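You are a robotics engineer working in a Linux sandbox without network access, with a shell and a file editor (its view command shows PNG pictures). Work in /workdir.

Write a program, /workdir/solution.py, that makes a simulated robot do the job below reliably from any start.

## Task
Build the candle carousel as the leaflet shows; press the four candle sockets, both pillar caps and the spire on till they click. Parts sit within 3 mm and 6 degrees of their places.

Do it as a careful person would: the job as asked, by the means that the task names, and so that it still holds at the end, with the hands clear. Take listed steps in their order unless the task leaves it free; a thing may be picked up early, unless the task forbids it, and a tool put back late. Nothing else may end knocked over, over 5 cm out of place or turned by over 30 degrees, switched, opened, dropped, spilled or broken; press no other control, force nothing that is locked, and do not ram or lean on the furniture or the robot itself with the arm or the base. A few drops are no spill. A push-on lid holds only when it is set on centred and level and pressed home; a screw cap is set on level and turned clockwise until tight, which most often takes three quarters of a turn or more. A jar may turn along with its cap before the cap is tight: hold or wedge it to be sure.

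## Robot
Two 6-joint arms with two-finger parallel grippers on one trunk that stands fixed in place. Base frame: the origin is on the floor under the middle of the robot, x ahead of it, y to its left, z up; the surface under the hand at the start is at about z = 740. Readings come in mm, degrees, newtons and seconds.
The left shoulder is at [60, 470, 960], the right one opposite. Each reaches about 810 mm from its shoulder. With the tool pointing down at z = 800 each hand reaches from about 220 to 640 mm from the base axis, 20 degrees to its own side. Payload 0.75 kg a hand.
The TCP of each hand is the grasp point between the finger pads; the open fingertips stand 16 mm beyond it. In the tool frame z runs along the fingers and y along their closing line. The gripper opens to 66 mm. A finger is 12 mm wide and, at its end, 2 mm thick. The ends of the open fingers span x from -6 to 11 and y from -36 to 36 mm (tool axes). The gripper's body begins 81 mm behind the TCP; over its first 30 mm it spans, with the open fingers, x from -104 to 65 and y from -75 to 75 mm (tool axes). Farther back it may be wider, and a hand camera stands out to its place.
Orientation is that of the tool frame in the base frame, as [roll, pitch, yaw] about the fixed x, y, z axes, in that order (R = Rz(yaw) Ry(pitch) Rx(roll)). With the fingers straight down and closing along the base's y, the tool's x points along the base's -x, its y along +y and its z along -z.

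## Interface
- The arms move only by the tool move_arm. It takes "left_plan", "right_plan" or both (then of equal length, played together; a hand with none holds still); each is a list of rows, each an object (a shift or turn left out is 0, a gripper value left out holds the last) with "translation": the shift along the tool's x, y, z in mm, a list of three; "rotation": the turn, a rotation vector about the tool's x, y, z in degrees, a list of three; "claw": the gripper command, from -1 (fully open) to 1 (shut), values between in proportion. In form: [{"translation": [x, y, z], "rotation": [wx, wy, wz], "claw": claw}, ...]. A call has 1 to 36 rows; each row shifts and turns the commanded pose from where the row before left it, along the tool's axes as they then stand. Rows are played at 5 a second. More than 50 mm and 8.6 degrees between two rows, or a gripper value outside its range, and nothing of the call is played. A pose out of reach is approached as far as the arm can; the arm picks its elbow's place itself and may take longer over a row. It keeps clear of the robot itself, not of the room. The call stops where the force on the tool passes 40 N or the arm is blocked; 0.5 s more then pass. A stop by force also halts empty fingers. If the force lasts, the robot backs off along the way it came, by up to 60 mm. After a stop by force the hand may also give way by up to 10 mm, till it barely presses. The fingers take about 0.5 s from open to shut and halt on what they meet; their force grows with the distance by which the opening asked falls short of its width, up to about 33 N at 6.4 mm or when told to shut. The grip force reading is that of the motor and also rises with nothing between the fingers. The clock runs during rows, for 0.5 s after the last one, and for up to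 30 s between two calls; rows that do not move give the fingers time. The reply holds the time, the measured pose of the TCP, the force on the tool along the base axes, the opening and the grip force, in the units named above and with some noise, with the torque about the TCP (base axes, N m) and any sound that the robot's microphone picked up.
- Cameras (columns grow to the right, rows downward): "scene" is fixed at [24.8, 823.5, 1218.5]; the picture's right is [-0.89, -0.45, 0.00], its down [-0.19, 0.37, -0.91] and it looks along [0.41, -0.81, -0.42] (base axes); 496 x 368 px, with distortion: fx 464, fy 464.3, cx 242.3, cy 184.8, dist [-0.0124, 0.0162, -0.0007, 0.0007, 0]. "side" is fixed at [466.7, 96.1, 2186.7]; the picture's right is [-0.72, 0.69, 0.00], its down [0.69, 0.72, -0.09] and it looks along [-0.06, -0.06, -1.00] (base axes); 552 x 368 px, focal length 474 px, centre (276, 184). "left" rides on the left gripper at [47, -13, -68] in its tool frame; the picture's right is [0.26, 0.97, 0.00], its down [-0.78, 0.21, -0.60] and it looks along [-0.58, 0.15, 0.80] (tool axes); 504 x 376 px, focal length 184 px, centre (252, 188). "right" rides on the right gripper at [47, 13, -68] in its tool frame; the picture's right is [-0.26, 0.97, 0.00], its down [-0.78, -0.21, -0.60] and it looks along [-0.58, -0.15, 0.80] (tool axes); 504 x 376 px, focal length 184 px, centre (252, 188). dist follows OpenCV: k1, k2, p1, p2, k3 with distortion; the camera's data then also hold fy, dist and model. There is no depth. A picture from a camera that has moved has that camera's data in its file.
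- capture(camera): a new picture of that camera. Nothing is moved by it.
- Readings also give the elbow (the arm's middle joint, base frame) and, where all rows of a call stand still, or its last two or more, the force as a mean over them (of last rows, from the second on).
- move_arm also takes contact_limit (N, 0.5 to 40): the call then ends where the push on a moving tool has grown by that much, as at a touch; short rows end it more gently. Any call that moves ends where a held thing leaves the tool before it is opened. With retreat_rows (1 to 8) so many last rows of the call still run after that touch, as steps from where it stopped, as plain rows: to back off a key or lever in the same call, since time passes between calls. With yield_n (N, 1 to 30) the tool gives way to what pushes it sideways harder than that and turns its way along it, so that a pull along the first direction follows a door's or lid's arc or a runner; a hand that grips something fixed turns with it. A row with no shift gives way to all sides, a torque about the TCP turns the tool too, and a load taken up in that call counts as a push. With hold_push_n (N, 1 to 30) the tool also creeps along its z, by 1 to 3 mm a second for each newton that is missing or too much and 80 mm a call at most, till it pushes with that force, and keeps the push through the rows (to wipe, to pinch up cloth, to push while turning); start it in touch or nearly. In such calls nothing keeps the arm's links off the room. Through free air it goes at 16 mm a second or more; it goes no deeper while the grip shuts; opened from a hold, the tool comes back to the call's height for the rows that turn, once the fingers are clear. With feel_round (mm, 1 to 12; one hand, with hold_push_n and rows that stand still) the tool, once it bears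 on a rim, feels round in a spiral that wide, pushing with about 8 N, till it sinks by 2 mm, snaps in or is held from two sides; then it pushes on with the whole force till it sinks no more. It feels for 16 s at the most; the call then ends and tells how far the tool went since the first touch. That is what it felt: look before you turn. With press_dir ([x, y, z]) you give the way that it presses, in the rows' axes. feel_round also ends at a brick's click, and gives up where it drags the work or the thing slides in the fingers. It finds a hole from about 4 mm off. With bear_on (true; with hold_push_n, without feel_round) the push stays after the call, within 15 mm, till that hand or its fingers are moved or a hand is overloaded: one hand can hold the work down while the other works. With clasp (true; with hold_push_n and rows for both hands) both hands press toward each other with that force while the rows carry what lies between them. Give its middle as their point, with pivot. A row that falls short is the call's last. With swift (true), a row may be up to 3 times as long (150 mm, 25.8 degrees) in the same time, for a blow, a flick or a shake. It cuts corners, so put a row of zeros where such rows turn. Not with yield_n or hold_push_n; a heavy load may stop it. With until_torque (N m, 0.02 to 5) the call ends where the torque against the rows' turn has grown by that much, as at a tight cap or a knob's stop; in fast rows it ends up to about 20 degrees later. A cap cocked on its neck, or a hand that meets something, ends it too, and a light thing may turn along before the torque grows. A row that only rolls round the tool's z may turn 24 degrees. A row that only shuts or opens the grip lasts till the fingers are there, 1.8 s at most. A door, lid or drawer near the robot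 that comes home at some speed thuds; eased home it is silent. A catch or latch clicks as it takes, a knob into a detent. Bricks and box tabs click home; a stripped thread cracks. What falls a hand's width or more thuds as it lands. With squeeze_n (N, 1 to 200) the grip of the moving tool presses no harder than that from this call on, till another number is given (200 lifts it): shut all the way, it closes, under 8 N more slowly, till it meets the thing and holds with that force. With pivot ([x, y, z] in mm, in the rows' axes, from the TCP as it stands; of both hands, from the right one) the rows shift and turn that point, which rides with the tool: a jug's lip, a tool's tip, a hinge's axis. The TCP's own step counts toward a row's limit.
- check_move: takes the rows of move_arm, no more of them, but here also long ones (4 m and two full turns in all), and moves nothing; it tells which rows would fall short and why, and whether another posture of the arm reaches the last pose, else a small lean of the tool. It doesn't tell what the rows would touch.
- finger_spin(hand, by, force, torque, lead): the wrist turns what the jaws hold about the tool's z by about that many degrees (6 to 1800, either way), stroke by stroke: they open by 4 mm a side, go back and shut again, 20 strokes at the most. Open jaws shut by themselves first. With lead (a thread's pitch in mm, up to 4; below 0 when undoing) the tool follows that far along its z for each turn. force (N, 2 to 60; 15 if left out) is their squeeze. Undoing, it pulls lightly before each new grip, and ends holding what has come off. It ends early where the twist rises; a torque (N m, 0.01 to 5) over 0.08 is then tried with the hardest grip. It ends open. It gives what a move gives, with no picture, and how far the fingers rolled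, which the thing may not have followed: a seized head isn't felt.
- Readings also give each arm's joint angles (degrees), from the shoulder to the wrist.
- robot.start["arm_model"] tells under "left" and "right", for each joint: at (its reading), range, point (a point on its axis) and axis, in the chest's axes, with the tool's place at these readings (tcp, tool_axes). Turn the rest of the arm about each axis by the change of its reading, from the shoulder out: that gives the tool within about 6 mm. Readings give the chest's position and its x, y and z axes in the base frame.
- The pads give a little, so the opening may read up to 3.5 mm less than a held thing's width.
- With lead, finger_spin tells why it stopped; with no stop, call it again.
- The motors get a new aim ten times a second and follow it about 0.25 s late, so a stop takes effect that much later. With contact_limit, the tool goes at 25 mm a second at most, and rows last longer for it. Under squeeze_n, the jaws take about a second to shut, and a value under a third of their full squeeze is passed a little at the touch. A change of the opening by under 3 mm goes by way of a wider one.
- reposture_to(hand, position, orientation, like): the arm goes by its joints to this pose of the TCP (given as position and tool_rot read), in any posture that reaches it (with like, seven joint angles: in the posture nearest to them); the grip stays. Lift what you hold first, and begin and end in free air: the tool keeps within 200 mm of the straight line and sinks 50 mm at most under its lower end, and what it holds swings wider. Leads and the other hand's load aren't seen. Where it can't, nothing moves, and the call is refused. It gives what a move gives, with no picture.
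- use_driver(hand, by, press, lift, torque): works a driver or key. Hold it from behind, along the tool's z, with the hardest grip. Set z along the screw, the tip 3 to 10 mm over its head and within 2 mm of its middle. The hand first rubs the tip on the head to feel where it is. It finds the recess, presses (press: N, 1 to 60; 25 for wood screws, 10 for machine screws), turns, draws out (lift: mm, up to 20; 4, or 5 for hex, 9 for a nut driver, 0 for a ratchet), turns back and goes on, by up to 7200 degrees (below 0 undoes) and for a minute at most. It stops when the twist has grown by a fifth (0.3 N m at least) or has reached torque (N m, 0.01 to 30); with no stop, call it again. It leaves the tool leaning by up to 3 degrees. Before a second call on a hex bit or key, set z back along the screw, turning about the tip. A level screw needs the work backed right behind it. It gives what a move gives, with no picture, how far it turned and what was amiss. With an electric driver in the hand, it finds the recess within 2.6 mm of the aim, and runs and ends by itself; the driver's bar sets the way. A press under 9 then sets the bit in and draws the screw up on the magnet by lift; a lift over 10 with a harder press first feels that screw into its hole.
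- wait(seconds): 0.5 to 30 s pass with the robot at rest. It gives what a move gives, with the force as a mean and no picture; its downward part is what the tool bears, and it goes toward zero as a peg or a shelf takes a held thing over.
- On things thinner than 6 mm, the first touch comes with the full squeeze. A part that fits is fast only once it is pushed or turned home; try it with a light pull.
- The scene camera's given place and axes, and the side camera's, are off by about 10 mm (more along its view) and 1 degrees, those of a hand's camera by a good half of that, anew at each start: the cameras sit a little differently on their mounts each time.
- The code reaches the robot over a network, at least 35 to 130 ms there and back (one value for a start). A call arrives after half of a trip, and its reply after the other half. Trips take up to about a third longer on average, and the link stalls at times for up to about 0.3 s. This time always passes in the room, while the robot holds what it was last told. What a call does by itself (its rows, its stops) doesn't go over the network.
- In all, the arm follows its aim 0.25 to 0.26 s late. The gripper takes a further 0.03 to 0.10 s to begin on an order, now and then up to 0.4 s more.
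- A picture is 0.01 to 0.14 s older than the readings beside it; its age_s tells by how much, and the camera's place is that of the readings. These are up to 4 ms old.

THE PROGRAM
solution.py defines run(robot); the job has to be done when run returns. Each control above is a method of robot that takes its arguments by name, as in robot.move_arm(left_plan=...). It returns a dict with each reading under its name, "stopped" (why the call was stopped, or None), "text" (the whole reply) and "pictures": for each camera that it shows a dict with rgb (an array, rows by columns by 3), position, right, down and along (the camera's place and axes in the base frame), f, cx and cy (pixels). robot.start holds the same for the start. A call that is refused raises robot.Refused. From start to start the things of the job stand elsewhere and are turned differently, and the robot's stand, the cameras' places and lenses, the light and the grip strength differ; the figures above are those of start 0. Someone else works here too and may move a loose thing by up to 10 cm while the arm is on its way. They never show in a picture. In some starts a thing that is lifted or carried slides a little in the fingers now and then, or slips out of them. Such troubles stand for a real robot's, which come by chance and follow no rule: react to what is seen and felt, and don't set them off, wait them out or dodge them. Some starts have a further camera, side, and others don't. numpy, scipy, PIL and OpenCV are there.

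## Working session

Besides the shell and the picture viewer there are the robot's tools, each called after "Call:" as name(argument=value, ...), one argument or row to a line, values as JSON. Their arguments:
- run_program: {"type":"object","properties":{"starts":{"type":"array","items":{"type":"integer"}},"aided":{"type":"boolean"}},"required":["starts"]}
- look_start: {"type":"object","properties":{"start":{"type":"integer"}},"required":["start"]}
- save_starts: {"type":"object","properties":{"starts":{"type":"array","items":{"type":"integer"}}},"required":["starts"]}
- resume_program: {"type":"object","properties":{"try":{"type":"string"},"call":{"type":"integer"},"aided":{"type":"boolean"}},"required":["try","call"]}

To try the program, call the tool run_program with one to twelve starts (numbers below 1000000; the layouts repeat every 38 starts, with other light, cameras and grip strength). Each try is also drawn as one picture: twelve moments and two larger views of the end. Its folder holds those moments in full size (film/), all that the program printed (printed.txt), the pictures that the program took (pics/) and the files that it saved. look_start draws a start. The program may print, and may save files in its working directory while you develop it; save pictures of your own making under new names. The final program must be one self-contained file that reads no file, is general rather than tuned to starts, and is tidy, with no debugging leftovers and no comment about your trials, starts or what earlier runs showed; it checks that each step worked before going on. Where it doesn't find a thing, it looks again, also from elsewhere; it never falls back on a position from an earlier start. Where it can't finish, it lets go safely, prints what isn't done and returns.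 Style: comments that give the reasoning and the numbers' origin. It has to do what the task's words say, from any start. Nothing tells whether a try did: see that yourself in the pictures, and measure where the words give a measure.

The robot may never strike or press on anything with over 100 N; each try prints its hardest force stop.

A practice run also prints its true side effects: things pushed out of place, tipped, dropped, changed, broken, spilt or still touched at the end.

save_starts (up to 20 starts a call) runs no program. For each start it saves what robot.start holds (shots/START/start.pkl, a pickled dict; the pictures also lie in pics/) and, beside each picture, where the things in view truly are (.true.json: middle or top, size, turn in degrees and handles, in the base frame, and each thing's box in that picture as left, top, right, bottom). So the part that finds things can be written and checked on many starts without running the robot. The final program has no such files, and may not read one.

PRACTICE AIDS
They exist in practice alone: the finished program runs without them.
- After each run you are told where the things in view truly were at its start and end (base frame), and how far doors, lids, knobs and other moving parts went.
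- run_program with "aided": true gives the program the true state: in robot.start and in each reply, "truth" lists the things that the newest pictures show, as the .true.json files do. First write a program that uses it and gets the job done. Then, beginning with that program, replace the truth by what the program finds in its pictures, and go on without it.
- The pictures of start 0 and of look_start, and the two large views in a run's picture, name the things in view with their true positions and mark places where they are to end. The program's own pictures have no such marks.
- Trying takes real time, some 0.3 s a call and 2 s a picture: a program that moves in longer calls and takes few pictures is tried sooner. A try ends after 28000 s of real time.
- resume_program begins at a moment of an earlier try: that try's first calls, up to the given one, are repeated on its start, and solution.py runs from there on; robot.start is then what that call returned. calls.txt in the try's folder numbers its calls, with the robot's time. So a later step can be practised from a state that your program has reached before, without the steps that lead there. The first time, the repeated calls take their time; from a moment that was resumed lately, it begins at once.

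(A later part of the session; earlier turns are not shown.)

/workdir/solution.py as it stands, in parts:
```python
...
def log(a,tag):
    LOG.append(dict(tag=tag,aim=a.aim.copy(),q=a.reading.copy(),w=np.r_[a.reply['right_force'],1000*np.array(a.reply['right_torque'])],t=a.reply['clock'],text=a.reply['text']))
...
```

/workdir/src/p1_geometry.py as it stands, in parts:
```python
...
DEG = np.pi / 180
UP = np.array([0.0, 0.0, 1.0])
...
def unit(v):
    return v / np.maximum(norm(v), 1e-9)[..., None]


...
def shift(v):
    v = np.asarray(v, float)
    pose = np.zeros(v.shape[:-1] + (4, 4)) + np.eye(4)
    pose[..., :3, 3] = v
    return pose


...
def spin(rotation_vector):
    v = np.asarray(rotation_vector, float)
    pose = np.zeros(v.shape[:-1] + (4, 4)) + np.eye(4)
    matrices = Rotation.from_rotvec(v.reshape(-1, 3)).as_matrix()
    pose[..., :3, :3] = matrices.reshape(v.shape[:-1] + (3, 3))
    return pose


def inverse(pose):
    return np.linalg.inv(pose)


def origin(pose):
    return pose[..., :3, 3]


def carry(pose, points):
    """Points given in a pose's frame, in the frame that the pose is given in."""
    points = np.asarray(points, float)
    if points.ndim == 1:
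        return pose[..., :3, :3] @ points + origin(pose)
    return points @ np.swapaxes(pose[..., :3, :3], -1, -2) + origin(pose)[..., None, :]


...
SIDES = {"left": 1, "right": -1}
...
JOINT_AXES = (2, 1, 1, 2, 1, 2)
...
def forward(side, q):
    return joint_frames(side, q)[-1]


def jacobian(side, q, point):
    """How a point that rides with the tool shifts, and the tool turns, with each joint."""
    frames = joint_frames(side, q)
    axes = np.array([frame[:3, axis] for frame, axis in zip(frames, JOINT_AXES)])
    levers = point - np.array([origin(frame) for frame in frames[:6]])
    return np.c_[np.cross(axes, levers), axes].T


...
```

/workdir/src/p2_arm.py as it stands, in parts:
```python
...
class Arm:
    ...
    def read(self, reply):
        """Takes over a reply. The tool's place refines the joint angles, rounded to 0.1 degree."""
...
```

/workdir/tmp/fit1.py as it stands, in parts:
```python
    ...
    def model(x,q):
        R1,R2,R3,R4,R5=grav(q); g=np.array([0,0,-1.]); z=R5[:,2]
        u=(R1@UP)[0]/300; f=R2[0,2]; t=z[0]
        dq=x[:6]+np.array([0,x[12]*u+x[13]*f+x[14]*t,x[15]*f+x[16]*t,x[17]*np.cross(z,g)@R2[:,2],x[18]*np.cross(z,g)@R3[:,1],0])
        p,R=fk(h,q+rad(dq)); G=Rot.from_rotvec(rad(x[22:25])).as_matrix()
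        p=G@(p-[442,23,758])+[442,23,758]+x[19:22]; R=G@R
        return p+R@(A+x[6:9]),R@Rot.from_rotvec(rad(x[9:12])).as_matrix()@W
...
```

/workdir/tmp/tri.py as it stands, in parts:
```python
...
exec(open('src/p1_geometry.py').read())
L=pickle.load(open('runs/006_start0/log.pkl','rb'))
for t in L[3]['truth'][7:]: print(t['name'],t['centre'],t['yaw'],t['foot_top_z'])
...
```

Call:
run_program(
  starts=[0,1,2,3,4,5],
  aided=true,
)

```text
start 0: the program ran to its end; ended at 58 s after 58 calls; force stops 0; side effects: none; picture: runs/011_start0/film.png
truly, at the start (base frame, mm): carousel base middle [442.0, 23.0, 749.0], turned 178.0 degrees; red candle middle [376.0, 363.0, 780.0], turned -100.0 degrees; red candle middle [366.0, 307.0, 780.0], turned -100.0 degrees; red candle middle [356.0, 252.0, 780.0], turned -100.0 degrees; red candle middle [345.0, 197.0, 780.0], turned -100.0 degrees; spindle bush middle [289.0, -295.0, 750.0], turned -174.0 degrees; turntable middle [548.0, -288.0, 844.0], turned -98.0 degrees; wooden tree middle [272.0, 48.0, 766.0], turned -56.0 degrees; wooden tree middle [460.0, -275.0, 766.0], turned -178.0 degrees; wooden tree middle [265.0, -202.0, 766.0], turned -96.0 degrees; pillar middle [567.0, -145.0, 818.0], turned -98.0 degrees; pillar middle [559.0, -199.0, 818.0], turned -98.0 degrees; cross bar middle [378.0, -256.0, 745.0], turned -62.0 degrees; carousel fan middle [538.0, 360.0, 756.0], turned -136.0 degrees; candle socket middle [321.0, 373.0, 763.0], turned -100.0 degrees; candle socket middle [311.0, 318.0, 763.0], turned -100.0 degrees
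truly, at the end (base frame, mm): carousel base middle [442.0, 23.0, 749.0], turned 178.0 degrees; red candle middle [376.0, 363.0, 780.0], turned -100.0 degrees; red candle middle [366.0, 307.0, 780.0], turned -100.0 degrees; red candle middle [356.0, 252.0, 780.0], turned -100.0 degrees; red candle middle [345.0, 197.0, 780.0], turned -100.0 degrees; spindle bush middle [289.0, -295.0, 750.0], turned -174.0 degrees; turntable middle [548.0, -288.0, 844.0], turned -98.0 degrees; wooden tree middle [272.0, 48.0, 766.0], turned -56.0 degrees; wooden tree middle [460.0, -275.0, 766.0], turned -178.0 degrees; wooden tree middle [265.0, -202.0, 766.0], turned -96.0 degrees; pillar middle [567.0, -145.0, 818.0], turned -98.0 degrees; pillar middle [559.0, -199.0, 818.0], turned -98.0 degrees; cross bar middle [378.0, -256.0, 745.0], turned -62.0 degrees; carousel fan middle [538.0, 360.0, 756.0], turned -136.0 degrees; candle socket middle [321.0, 373.0, 763.0], turned -100.0 degrees; candle socket middle [311.0, 318.0, 763.0], turned -100.0 degrees
442
[ 3.00000000e+01  3.49864647e+01  5.92077607e+01  6.07498932e-31
  8.58057747e+01 -3.66967241e-15]

start 1: the program ran to its end; ended at 56 s after 58 calls; force stops 0; side effects: none; picture: runs/011_start1/film.png
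truly, at the start (base frame, mm): carousel base middle [470.0, -70.0, 749.0], turned -87.0 degrees; red candle middle [350.0, 311.0, 780.0], turned -86.0 degrees; red candle middle [353.0, 256.0, 780.0], turned -86.0 degrees; red candle middle [357.0, 200.0, 780.0], turned -86.0 degrees; red candle middle [360.0, 144.0, 780.0], turned -86.0 degrees; spindle bush middle [306.0, -420.0, 750.0], turned -65.0 degrees; turntable middle [510.0, -391.0, 844.0], turned -90.0 degrees; wooden tree middle [409.0, -467.0, 766.0], turned -90.0 degrees; wooden tree middle [603.0, -33.0, 766.0], turned 87.0 degrees; wooden tree middle [291.0, -105.0, 766.0], turned -158.0 degrees; pillar middle [510.0, -245.0, 818.0], turned -90.0 degrees; pillar middle [510.0, -300.0, 818.0], turned -90.0 degrees; cross bar middle [364.0, -270.0, 745.0], turned -129.0 degrees; carousel fan middle [536.0, 222.0, 756.0], turned -174.0 degrees; candle socket middle [294.0, 308.0, 763.0], turned -86.0 degrees; candle socket middle [298.0, 252.0, 763.0], turned -86.0 degrees
truly, at the end (base frame, mm): carousel base middle [470.0, -70.0, 749.0], turned -87.0 degrees; red candle middle [350.0, 311.0, 780.0], turned -86.0 degrees; red candle middle [353.0, 256.0, 780.0], turned -86.0 degrees; red candle middle [357.0, 200.0, 780.0], turned -86.0 degrees; red candle middle [360.0, 144.0, 780.0], turned -86.0 degrees; spindle bush middle [306.0, -420.0, 750.0], turned -65.0 degrees; turntable middle [510.0, -391.0, 844.0], turned -90.0 degrees; wooden tree middle [409.0, -467.0, 766.0], turned -90.0 degrees; wooden tree middle [603.0, -33.0, 766.0], turned 87.0 degrees; wooden tree middle [291.0, -105.0, 766.0], turned -158.0 degrees; pillar middle [510.0, -245.0, 818.0], turned -90.0 degrees; pillar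 middle [510.0, -300.0, 818.0], turned -90.0 degrees; cross bar middle [364.0, -270.0, 745.0], turned -129.0 degrees; carousel fan middle [536.0, 222.0, 756.0], turned -174.0 degrees; candle socket middle [294.0, 308.0, 763.0], turned -86.0 degrees; candle socket middle [298.0, 252.0, 763.0], turned -86.0 degrees
470
[ 3.00000000e+01  3.57008627e+01  6.61298203e+01  7.29124615e-15
  4.01693170e+01 -6.30058410e-15]

start 2: the program ran to its end; ended at 46 s after 58 calls; force stops 0; side effects: none; picture: runs/011_start2/film.png
truly, at the start (base frame, mm): carousel base middle [566.0, -95.0, 749.0], turned -91.0 degrees; red candle middle [462.0, 276.0, 780.0], turned -92.0 degrees; red candle middle [459.0, 220.0, 780.0], turned -92.0 degrees; red candle middle [457.0, 164.0, 780.0], turned -92.0 degrees; red candle middle [455.0, 108.0, 780.0], turned -92.0 degrees; spindle bush middle [504.0, -251.0, 750.0], turned 78.0 degrees; turntable middle [651.0, -415.0, 844.0], turned -95.0 degrees; wooden tree middle [705.0, -117.0, 766.0], turned 93.0 degrees; wooden tree middle [547.0, -266.0, 766.0], turned -10.0 degrees; wooden tree middle [532.0, -418.0, 766.0], turned -80.0 degrees; pillar middle [663.0, -271.0, 818.0], turned -95.0 degrees; pillar middle [658.0, -325.0, 818.0], turned -95.0 degrees; cross bar middle [429.0, -305.0, 745.0], turned -100.0 degrees; carousel fan middle [640.0, 193.0, 756.0], turned -85.0 degrees; candle socket middle [406.0, 278.0, 763.0], turned -92.0 degrees; candle socket middle [404.0, 222.0, 763.0], turned -92.0 degrees
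truly, at the end (base frame, mm): carousel base middle [566.0, -95.0, 749.0], turned -91.0 degrees; red candle middle [462.0, 276.0, 780.0], turned -92.0 degrees; red candle middle [459.0, 220.0, 780.0], turned -92.0 degrees; red candle middle [457.0, 164.0, 780.0], turned -92.0 degrees; red candle middle [455.0, 108.0, 780.0], turned -92.0 degrees; spindle bush middle [504.0, -251.0, 750.0], turned 78.0 degrees; turntable middle [651.0, -415.0, 844.0], turned -95.0 degrees; wooden tree middle [705.0, -117.0, 766.0], turned 93.0 degrees; wooden tree middle [547.0, -266.0, 766.0], turned -10.0 degrees; wooden tree middle [532.0, -418.0, 766.0], turned -80.0 degrees; pillar middle [663.0, -271.0, 818.0], turned -95.0 degrees; pillar middle [658.0, -325.0, 818.0], turned -95.0 degrees; cross bar middle [429.0, -305.0, 745.0], turned -100.0 degrees; carousel fan middle [640.0, 193.0, 756.0], turned -85.0 degrees; candle socket middle [406.0, 278.0, 763.0], turned -92.0 degrees; candle socket middle [404.0, 222.0, 763.0], turned -92.0 degrees
566
[ 3.00000000e+01  3.49864647e+01  5.92077607e+01  6.07498932e-31
  8.58057747e+01 -3.66967241e-15]

start 3: the program ran to its end; ended at 49 s after 58 calls; force stops 0; side effects: none; picture: runs/011_start3/film.png
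truly, at the start (base frame, mm): carousel base middle [493.0, 9.0, 749.0], turned -104.0 degrees; red candle middle [349.0, 354.0, 780.0], turned -94.0 degrees; red candle middle [346.0, 299.0, 780.0], turned -94.0 degrees; red candle middle [342.0, 243.0, 780.0], turned -94.0 degrees; red candle middle [338.0, 187.0, 780.0], turned -94.0 degrees; spindle bush middle [279.0, -163.0, 750.0], turned 119.0 degrees; turntable middle [592.0, -330.0, 844.0], turned -87.0 degrees; wooden tree middle [320.0, 14.0, 766.0], turned 126.0 degrees; wooden tree middle [318.0, -39.0, 766.0], turned -48.0 degrees; wooden tree middle [481.0, -405.0, 766.0], turned 170.0 degrees; pillar middle [584.0, -185.0, 818.0], turned -87.0 degrees; pillar middle [587.0, -240.0, 818.0], turned -87.0 degrees; cross bar middle [324.0, -181.0, 745.0], turned -92.0 degrees; carousel fan middle [498.0, 334.0, 756.0], turned -116.0 degrees; candle socket middle [293.0, 358.0, 763.0], turned -94.0 degrees; candle socket middle [290.0, 302.0, 763.0], turned -94.0 degrees
truly, at the end (base frame, mm): carousel base middle [493.0, 9.0, 749.0], turned -104.0 degrees; red candle middle [349.0, 354.0, 780.0], turned -94.0 degrees; red candle middle [346.0, 299.0, 780.0], turned -94.0 degrees; red candle middle [342.0, 243.0, 780.0], turned -94.0 degrees; red candle middle [338.0, 187.0, 780.0], turned -94.0 degrees; spindle bush middle [279.0, -163.0, 750.0], turned 119.0 degrees; turntable middle [592.0, -330.0, 844.0], turned -87.0 degrees; wooden tree middle [320.0, 14.0, 766.0], turned 126.0 degrees; wooden tree middle [318.0, -39.0, 766.0], turned -48.0 degrees; wooden tree middle [481.0, -405.0, 766.0], turned 170.0 degrees; pillar middle [584.0, -185.0, 818.0], turned -87.0 degrees; pillar middle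 [587.0, -240.0, 818.0], turned -87.0 degrees; cross bar middle [324.0, -181.0, 745.0], turned -92.0 degrees; carousel fan middle [498.0, 334.0, 756.0], turned -116.0 degrees; candle socket middle [293.0, 358.0, 763.0], turned -94.0 degrees; candle socket middle [290.0, 302.0, 763.0], turned -94.0 degrees
493
[ 3.00000000e+01  3.57008627e+01  6.61298203e+01  7.29124615e-15
  4.01693170e+01 -6.30058410e-15]

start 4: the program ran to its end; ended at 58 s after 74 calls; force stops 0; side effects: none; picture: runs/011_start4/film.png
truly, at the start (base frame, mm): carousel base middle [393.0, 28.0, 749.0], turned -89.0 degrees; red candle middle [360.0, 402.0, 780.0], turned -85.0 degrees; red candle middle [364.0, 346.0, 780.0], turned -85.0 degrees; red candle middle [369.0, 291.0, 780.0], turned -85.0 degrees; red candle middle [374.0, 235.0, 780.0], turned -85.0 degrees; spindle bush middle [684.0, -285.0, 750.0], turned -10.0 degrees; turntable middle [543.0, -291.0, 844.0], turned -89.0 degrees; wooden tree middle [394.0, -136.0, 766.0], turned 96.0 degrees; wooden tree middle [710.0, -208.0, 766.0], turned 169.0 degrees; wooden tree middle [582.0, 1.0, 766.0], turned 9.0 degrees; pillar middle [542.0, -146.0, 818.0], turned -89.0 degrees; pillar middle [542.0, -201.0, 818.0], turned -89.0 degrees; cross bar middle [332.0, -294.0, 745.0], turned 130.0 degrees; carousel fan middle [535.0, 390.0, 756.0], turned -172.0 degrees; candle socket middle [304.0, 397.0, 763.0], turned -85.0 degrees; candle socket middle [309.0, 342.0, 763.0], turned -85.0 degrees
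truly, at the end (base frame, mm): carousel base middle [393.0, 28.0, 749.0], turned -89.0 degrees; red candle middle [360.0, 402.0, 780.0], turned -85.0 degrees; red candle middle [364.0, 346.0, 780.0], turned -85.0 degrees; red candle middle [369.0, 291.0, 780.0], turned -85.0 degrees; red candle middle [374.0, 235.0, 780.0], turned -85.0 degrees; spindle bush middle [684.0, -285.0, 750.0], turned -10.0 degrees; turntable middle [543.0, -291.0, 844.0], turned -89.0 degrees; wooden tree middle [394.0, -136.0, 766.0], turned 96.0 degrees; wooden tree middle [710.0, -208.0, 766.0], turned 169.0 degrees; wooden tree middle [582.0, 1.0, 766.0], turned 9.0 degrees; pillar middle [542.0, -146.0, 818.0], turned -89.0 degrees; pillar middle [542.0, -201.0, 818.0], turned -89.0 degrees; cross bar middle [332.0, -294.0, 745.0], turned 130.0 degrees; carousel fan middle [535.0, 390.0, 756.0], turned -172.0 degrees; candle socket middle [304.0, 397.0, 763.0], turned -85.0 degrees; candle socket middle [309.0, 342.0, 763.0], turned -85.0 degrees
393
[ 3.00000000e+01  3.49864647e+01  5.92077607e+01  6.07498932e-31
  8.58057747e+01 -3.66967241e-15]

start 5: the program ran to its end; ended at 60 s after 74 calls; force stops 0; side effects: none; picture: runs/011_start5/film.png
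truly, at the start (base frame, mm): carousel base middle [549.0, 61.0, 749.0], turned -85.0 degrees; red candle middle [389.0, 407.0, 780.0], turned -81.0 degrees; red candle middle [398.0, 352.0, 780.0], turned -81.0 degrees; red candle middle [406.0, 297.0, 780.0], turned -81.0 degrees; red candle middle [415.0, 241.0, 780.0], turned -81.0 degrees; spindle bush middle [459.0, -215.0, 750.0], turned 148.0 degrees; turntable middle [583.0, -276.0, 844.0], turned -93.0 degrees; wooden tree middle [568.0, -389.0, 766.0], turned 141.0 degrees; wooden tree middle [329.0, 51.0, 766.0], turned 1.0 degrees; wooden tree middle [375.0, -316.0, 766.0], turned -57.0 degrees; pillar middle [591.0, -131.0, 818.0], turned -93.0 degrees; pillar middle [588.0, -186.0, 818.0], turned -93.0 degrees; cross bar middle [393.0, -56.0, 745.0], turned 84.0 degrees; carousel fan middle [624.0, 327.0, 756.0], turned 132.0 degrees; candle socket middle [333.0, 399.0, 763.0], turned -81.0 degrees; candle socket middle [342.0, 343.0, 763.0], turned -81.0 degrees
truly, at the end (base frame, mm): carousel base middle [549.0, 61.0, 749.0], turned -85.0 degrees; red candle middle [389.0, 407.0, 780.0], turned -81.0 degrees; red candle middle [398.0, 352.0, 780.0], turned -81.0 degrees; red candle middle [406.0, 297.0, 780.0], turned -81.0 degrees; red candle middle [415.0, 241.0, 780.0], turned -81.0 degrees; spindle bush middle [459.0, -215.0, 750.0], turned 148.0 degrees; turntable middle [583.0, -276.0, 844.0], turned -93.0 degrees; wooden tree middle [568.0, -389.0, 766.0], turned 141.0 degrees; wooden tree middle [329.0, 51.0, 766.0], turned 1.0 degrees; wooden tree middle [375.0, -316.0, 766.0], turned -57.0 degrees; pillar middle [591.0, -131.0, 818.0], turned -93.0 degrees; pillar middle [588.0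, -186.0, 818.0], turned -93.0 degrees; cross bar middle [393.0, -56.0, 745.0], turned 84.0 degrees; carousel fan middle [624.0, 327.0, 756.0], turned 132.0 degrees; candle socket middle [333.0, 399.0, 763.0], turned -81.0 degrees; candle socket middle [342.0, 343.0, 763.0], turned -81.0 degrees
549
[ 3.00000000e+01  3.57008627e+01  6.61298203e+01  7.29124615e-15
  4.01693170e+01 -6.30058410e-15]
```

```bash
cd /workdir; cat > tmp/e2.py <<'E'
import pickle,cv2,numpy as np
from scipy.spatial.transform import Rotation
exec(open('src/p1_geometry.py').read())
K=np.array([43, 265, 227, 78, 37, 10.4])*1000
W,H=300,220
img=np.full((6*H,6*W,3),255,np.uint8)
for r in range(6):
    L=pickle.load(open(f'runs/011_start{r}/log.pkl','rb'))
    A=np.array([e['aim'] for e in L])/DEG; Q=np.array([e['q'] for e in L])/DEG
    T=np.array([e['w']@jacobian('right',e['q'],origin(forward('right',e['q'])))/K for e in L])/DEG
    for j in range(6):
        c=A[:,j].mean(); s=[80,22,45,60,60,60][j]
        for v,col in((A[:,j]-c,(0,0,0)),(Q[:,j]-c,(0,0,255)),(T[:,j],(0,180,0)),(Q[:,j]-A[:,j],(255,0,0))):
            cv2.polylines(img,[np.c_[j*W+5+np.arange(len(L))*290/len(L),r*H+H/2-np.clip(v*s,-H/2,H/2)].astype(np.int32)],False,col,1,cv2.LINE_AA)
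        cv2.line(img,(j*W,r*H+H//2),(j*W,r*H+H//2-s),(0,0,0),2)
cv2.imwrite('tmp/a.png',img)
print(L[3]['text'][:900])
E
python3 tmp/e2.py
```

```text
clock: 6.0
left_position: [312.7, 165.6, 1056.2]
left_tool_rot: [179.2, -0.5, 179.8]
left_force: [0.5, -1.2, 0.4]
left_torque: [0.0, 0.07, 0.0]
left_grip_width: 66.1
left_grip_force: 0.0
left_joint angles: [50.4, 7.7, 0.0, 81.1, -0.1, 92.2, 50.2]
left_elbow: [123.0, 394.0, 1249.2]
right_position: [613.8, -151.6, 938.9]
right_tool_rot: [179.8, 36.8, -150.2]
right_force: [-5.3, -3.9, -0.7]
right_torque: [0.01, -0.14, -0.04]
right_grip_width: 66.1
right_grip_force: 0.0
right_joint angles: [29.8, 36.6, 0.0, 66.2, 0.3, 40.5, -0.3]
right_elbow: [256.9, -357.0, 1164.9]
right joints allow a turn about the tool's z of: [170.0, -170.0]
chest position: [-0.1, -0.2, 959.8]
chest axes: [[1.0, 0.0, 0.0], [0.0, 1.0, 0.0], [0.0, 0.0, 1.0]]
```

View /workdir/tmp/a.png

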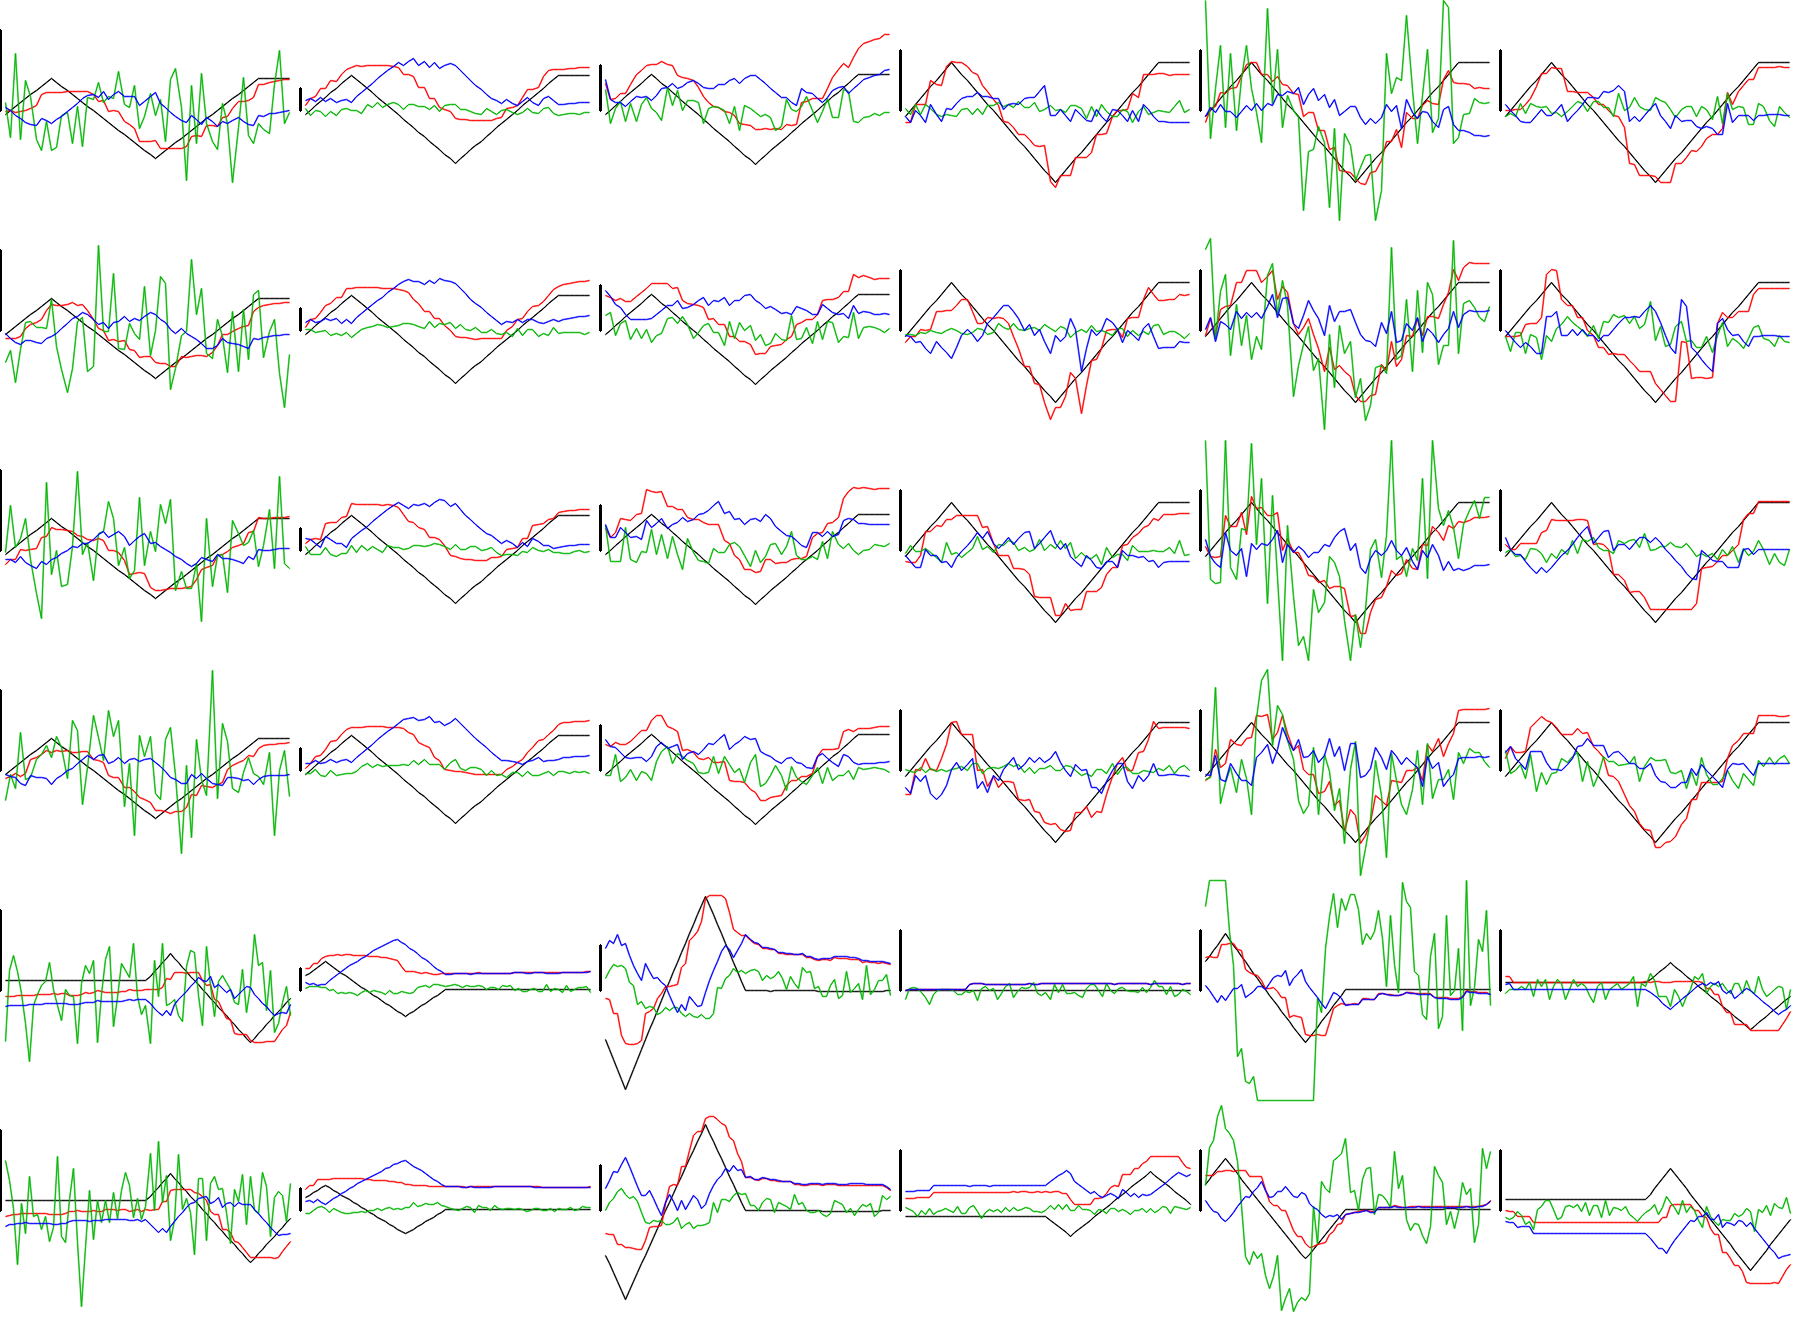

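```bash
cd /workdir
cat > tmp/prof.py <<'E'
import pickle,cv2,numpy as np,sys
from scipy.spatial.transform import Rotation
exec(open('src/p1_geometry.py').read())
L=pickle.load(open('runs/010_start0/log.pkl','rb'))
L6=pickle.load(open('runs/006_start0/log.pkl','rb'))
WR=np.array([[-0.25611,-0.77569,-0.57681],[0.96665,-0.20539,-0.15299],[0.0002,-0.59676,0.80242]])
WL=np.array([[0.25604,-0.77576,-0.57675],[0.96667,0.20565,0.15252],[0.00028,-0.59657,0.80256]])
M={'left':shift([43.2,-11.5,-66.85]),'right':shift([46.73,15.29,-67.12])@spin(np.array([-.52,-.36,.06])*DEG)}
M['left'][:3,:3]=WL; M['right'][:3,:3]=M['right'][:3,:3]@WR
CAL={'left':[-0.551,0.133,0.039,0.532,-1.469,0.675],'right':[0.122,-0.026,0.591,-0.53,-0.914,1.23]}
def rect(e,p,z0,z1,w,s):
    h=e['h']
    q=e['q'][h] if 'q' in e else np.delete(e['last'][h+'_joint angles'],2)*DEG*np.where(np.array(JOINT_AXES)==2,-SIDES[h],1)+np.array(CAL[h])*DEG
    C=forward(h,q)@M[h]; d=unit((np.array(p)-origin(C))*[1,1,0]); u=np.cross(d,UP)
    a,b=np.meshgrid(np.arange(-w,w,1/s),np.arange(z1,z0,-1/s))
    P=carry(inverse(C),(np.array(p)+a[...,None]*u+b[...,None]*UP).reshape(-1,3)).reshape(a.shape+(3,))
    im=cv2.remap(e['pics'][h]['rgb'][...,::-1].copy(),(P[...,0]/P[...,2]*184.5+251.5).astype('f'),(P[...,1]/P[...,2]*184.5+187.5).astype('f'),cv2.INTER_CUBIC)
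    im=(255*(im/255)**.7).astype(np.uint8)
    for z in range(0,z1,5):
        y=int((z1-z)*s); cv2.line(im,(0,y),(12 if z%10 else 25,y),(255,0,0)); 
        if z%10==0: cv2.putText(im,str(z),(26,y+4),0,.4,(255,0,0))
    for x in range(-w//5*5,w,5): cv2.line(im,(int((x+w)*s),0),(int((x+w)*s),8 if x%10 else 16),(255,0,0))
    v=np.array(p)+UP*(z0+z1)/2-origin(C)
    cv2.putText(im,'el%.0f'%(np.arcsin(-unit(v)[2])/DEG),(5,im.shape[0]-5),0,.5,(0,0,255))
    return im
def f(tag,k=0): return [e for e in L if e['tag']==tag][k]
A=[rect(f('socket up'),[322,373,792.4],-8,37,20,10),rect(f('socket hover',1),[386,81,760.6],-8,37,20,10),rect(f('bush up'),[289,-294,783],-8,37,18,10),rect(L6[281],[415,-114,740],-8,37,18,10),rect(L6[257],[417.5,-421.5,740],-8,37,15,10)]
B=[rect(f('tree up'),[268,-206,779.3],-10,60,20,10),rect(f('red candle up'),[378,364,787.5],-10,90,18,7),rect(f('red candle done',1),[383,84,761],-20,80,18,7),rect(f('pillar up'),[558,-197,786.5],-15,160,25,4),rect(f('pillar hover',1),[370,27,761],-15,160,25,4),rect(f('turntable hover',1),[444,25,775],-20,213,55,3),rect(f('turntable pre'),[548,-288,749],113,213,14,7)]
A=np.hstack([a[:450] for a in A]);B=np.hstack([b[:699] for b in B]); w=max(A.shape[1],B.shape[1])
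cv2.imwrite('tmp/a.png',np.vstack([np.pad(x,((0,0),(0,w-x.shape[1]),(0,0))) for x in (A,B)]))
E
python3 tmp/prof.py
```

```text
(no output)
```

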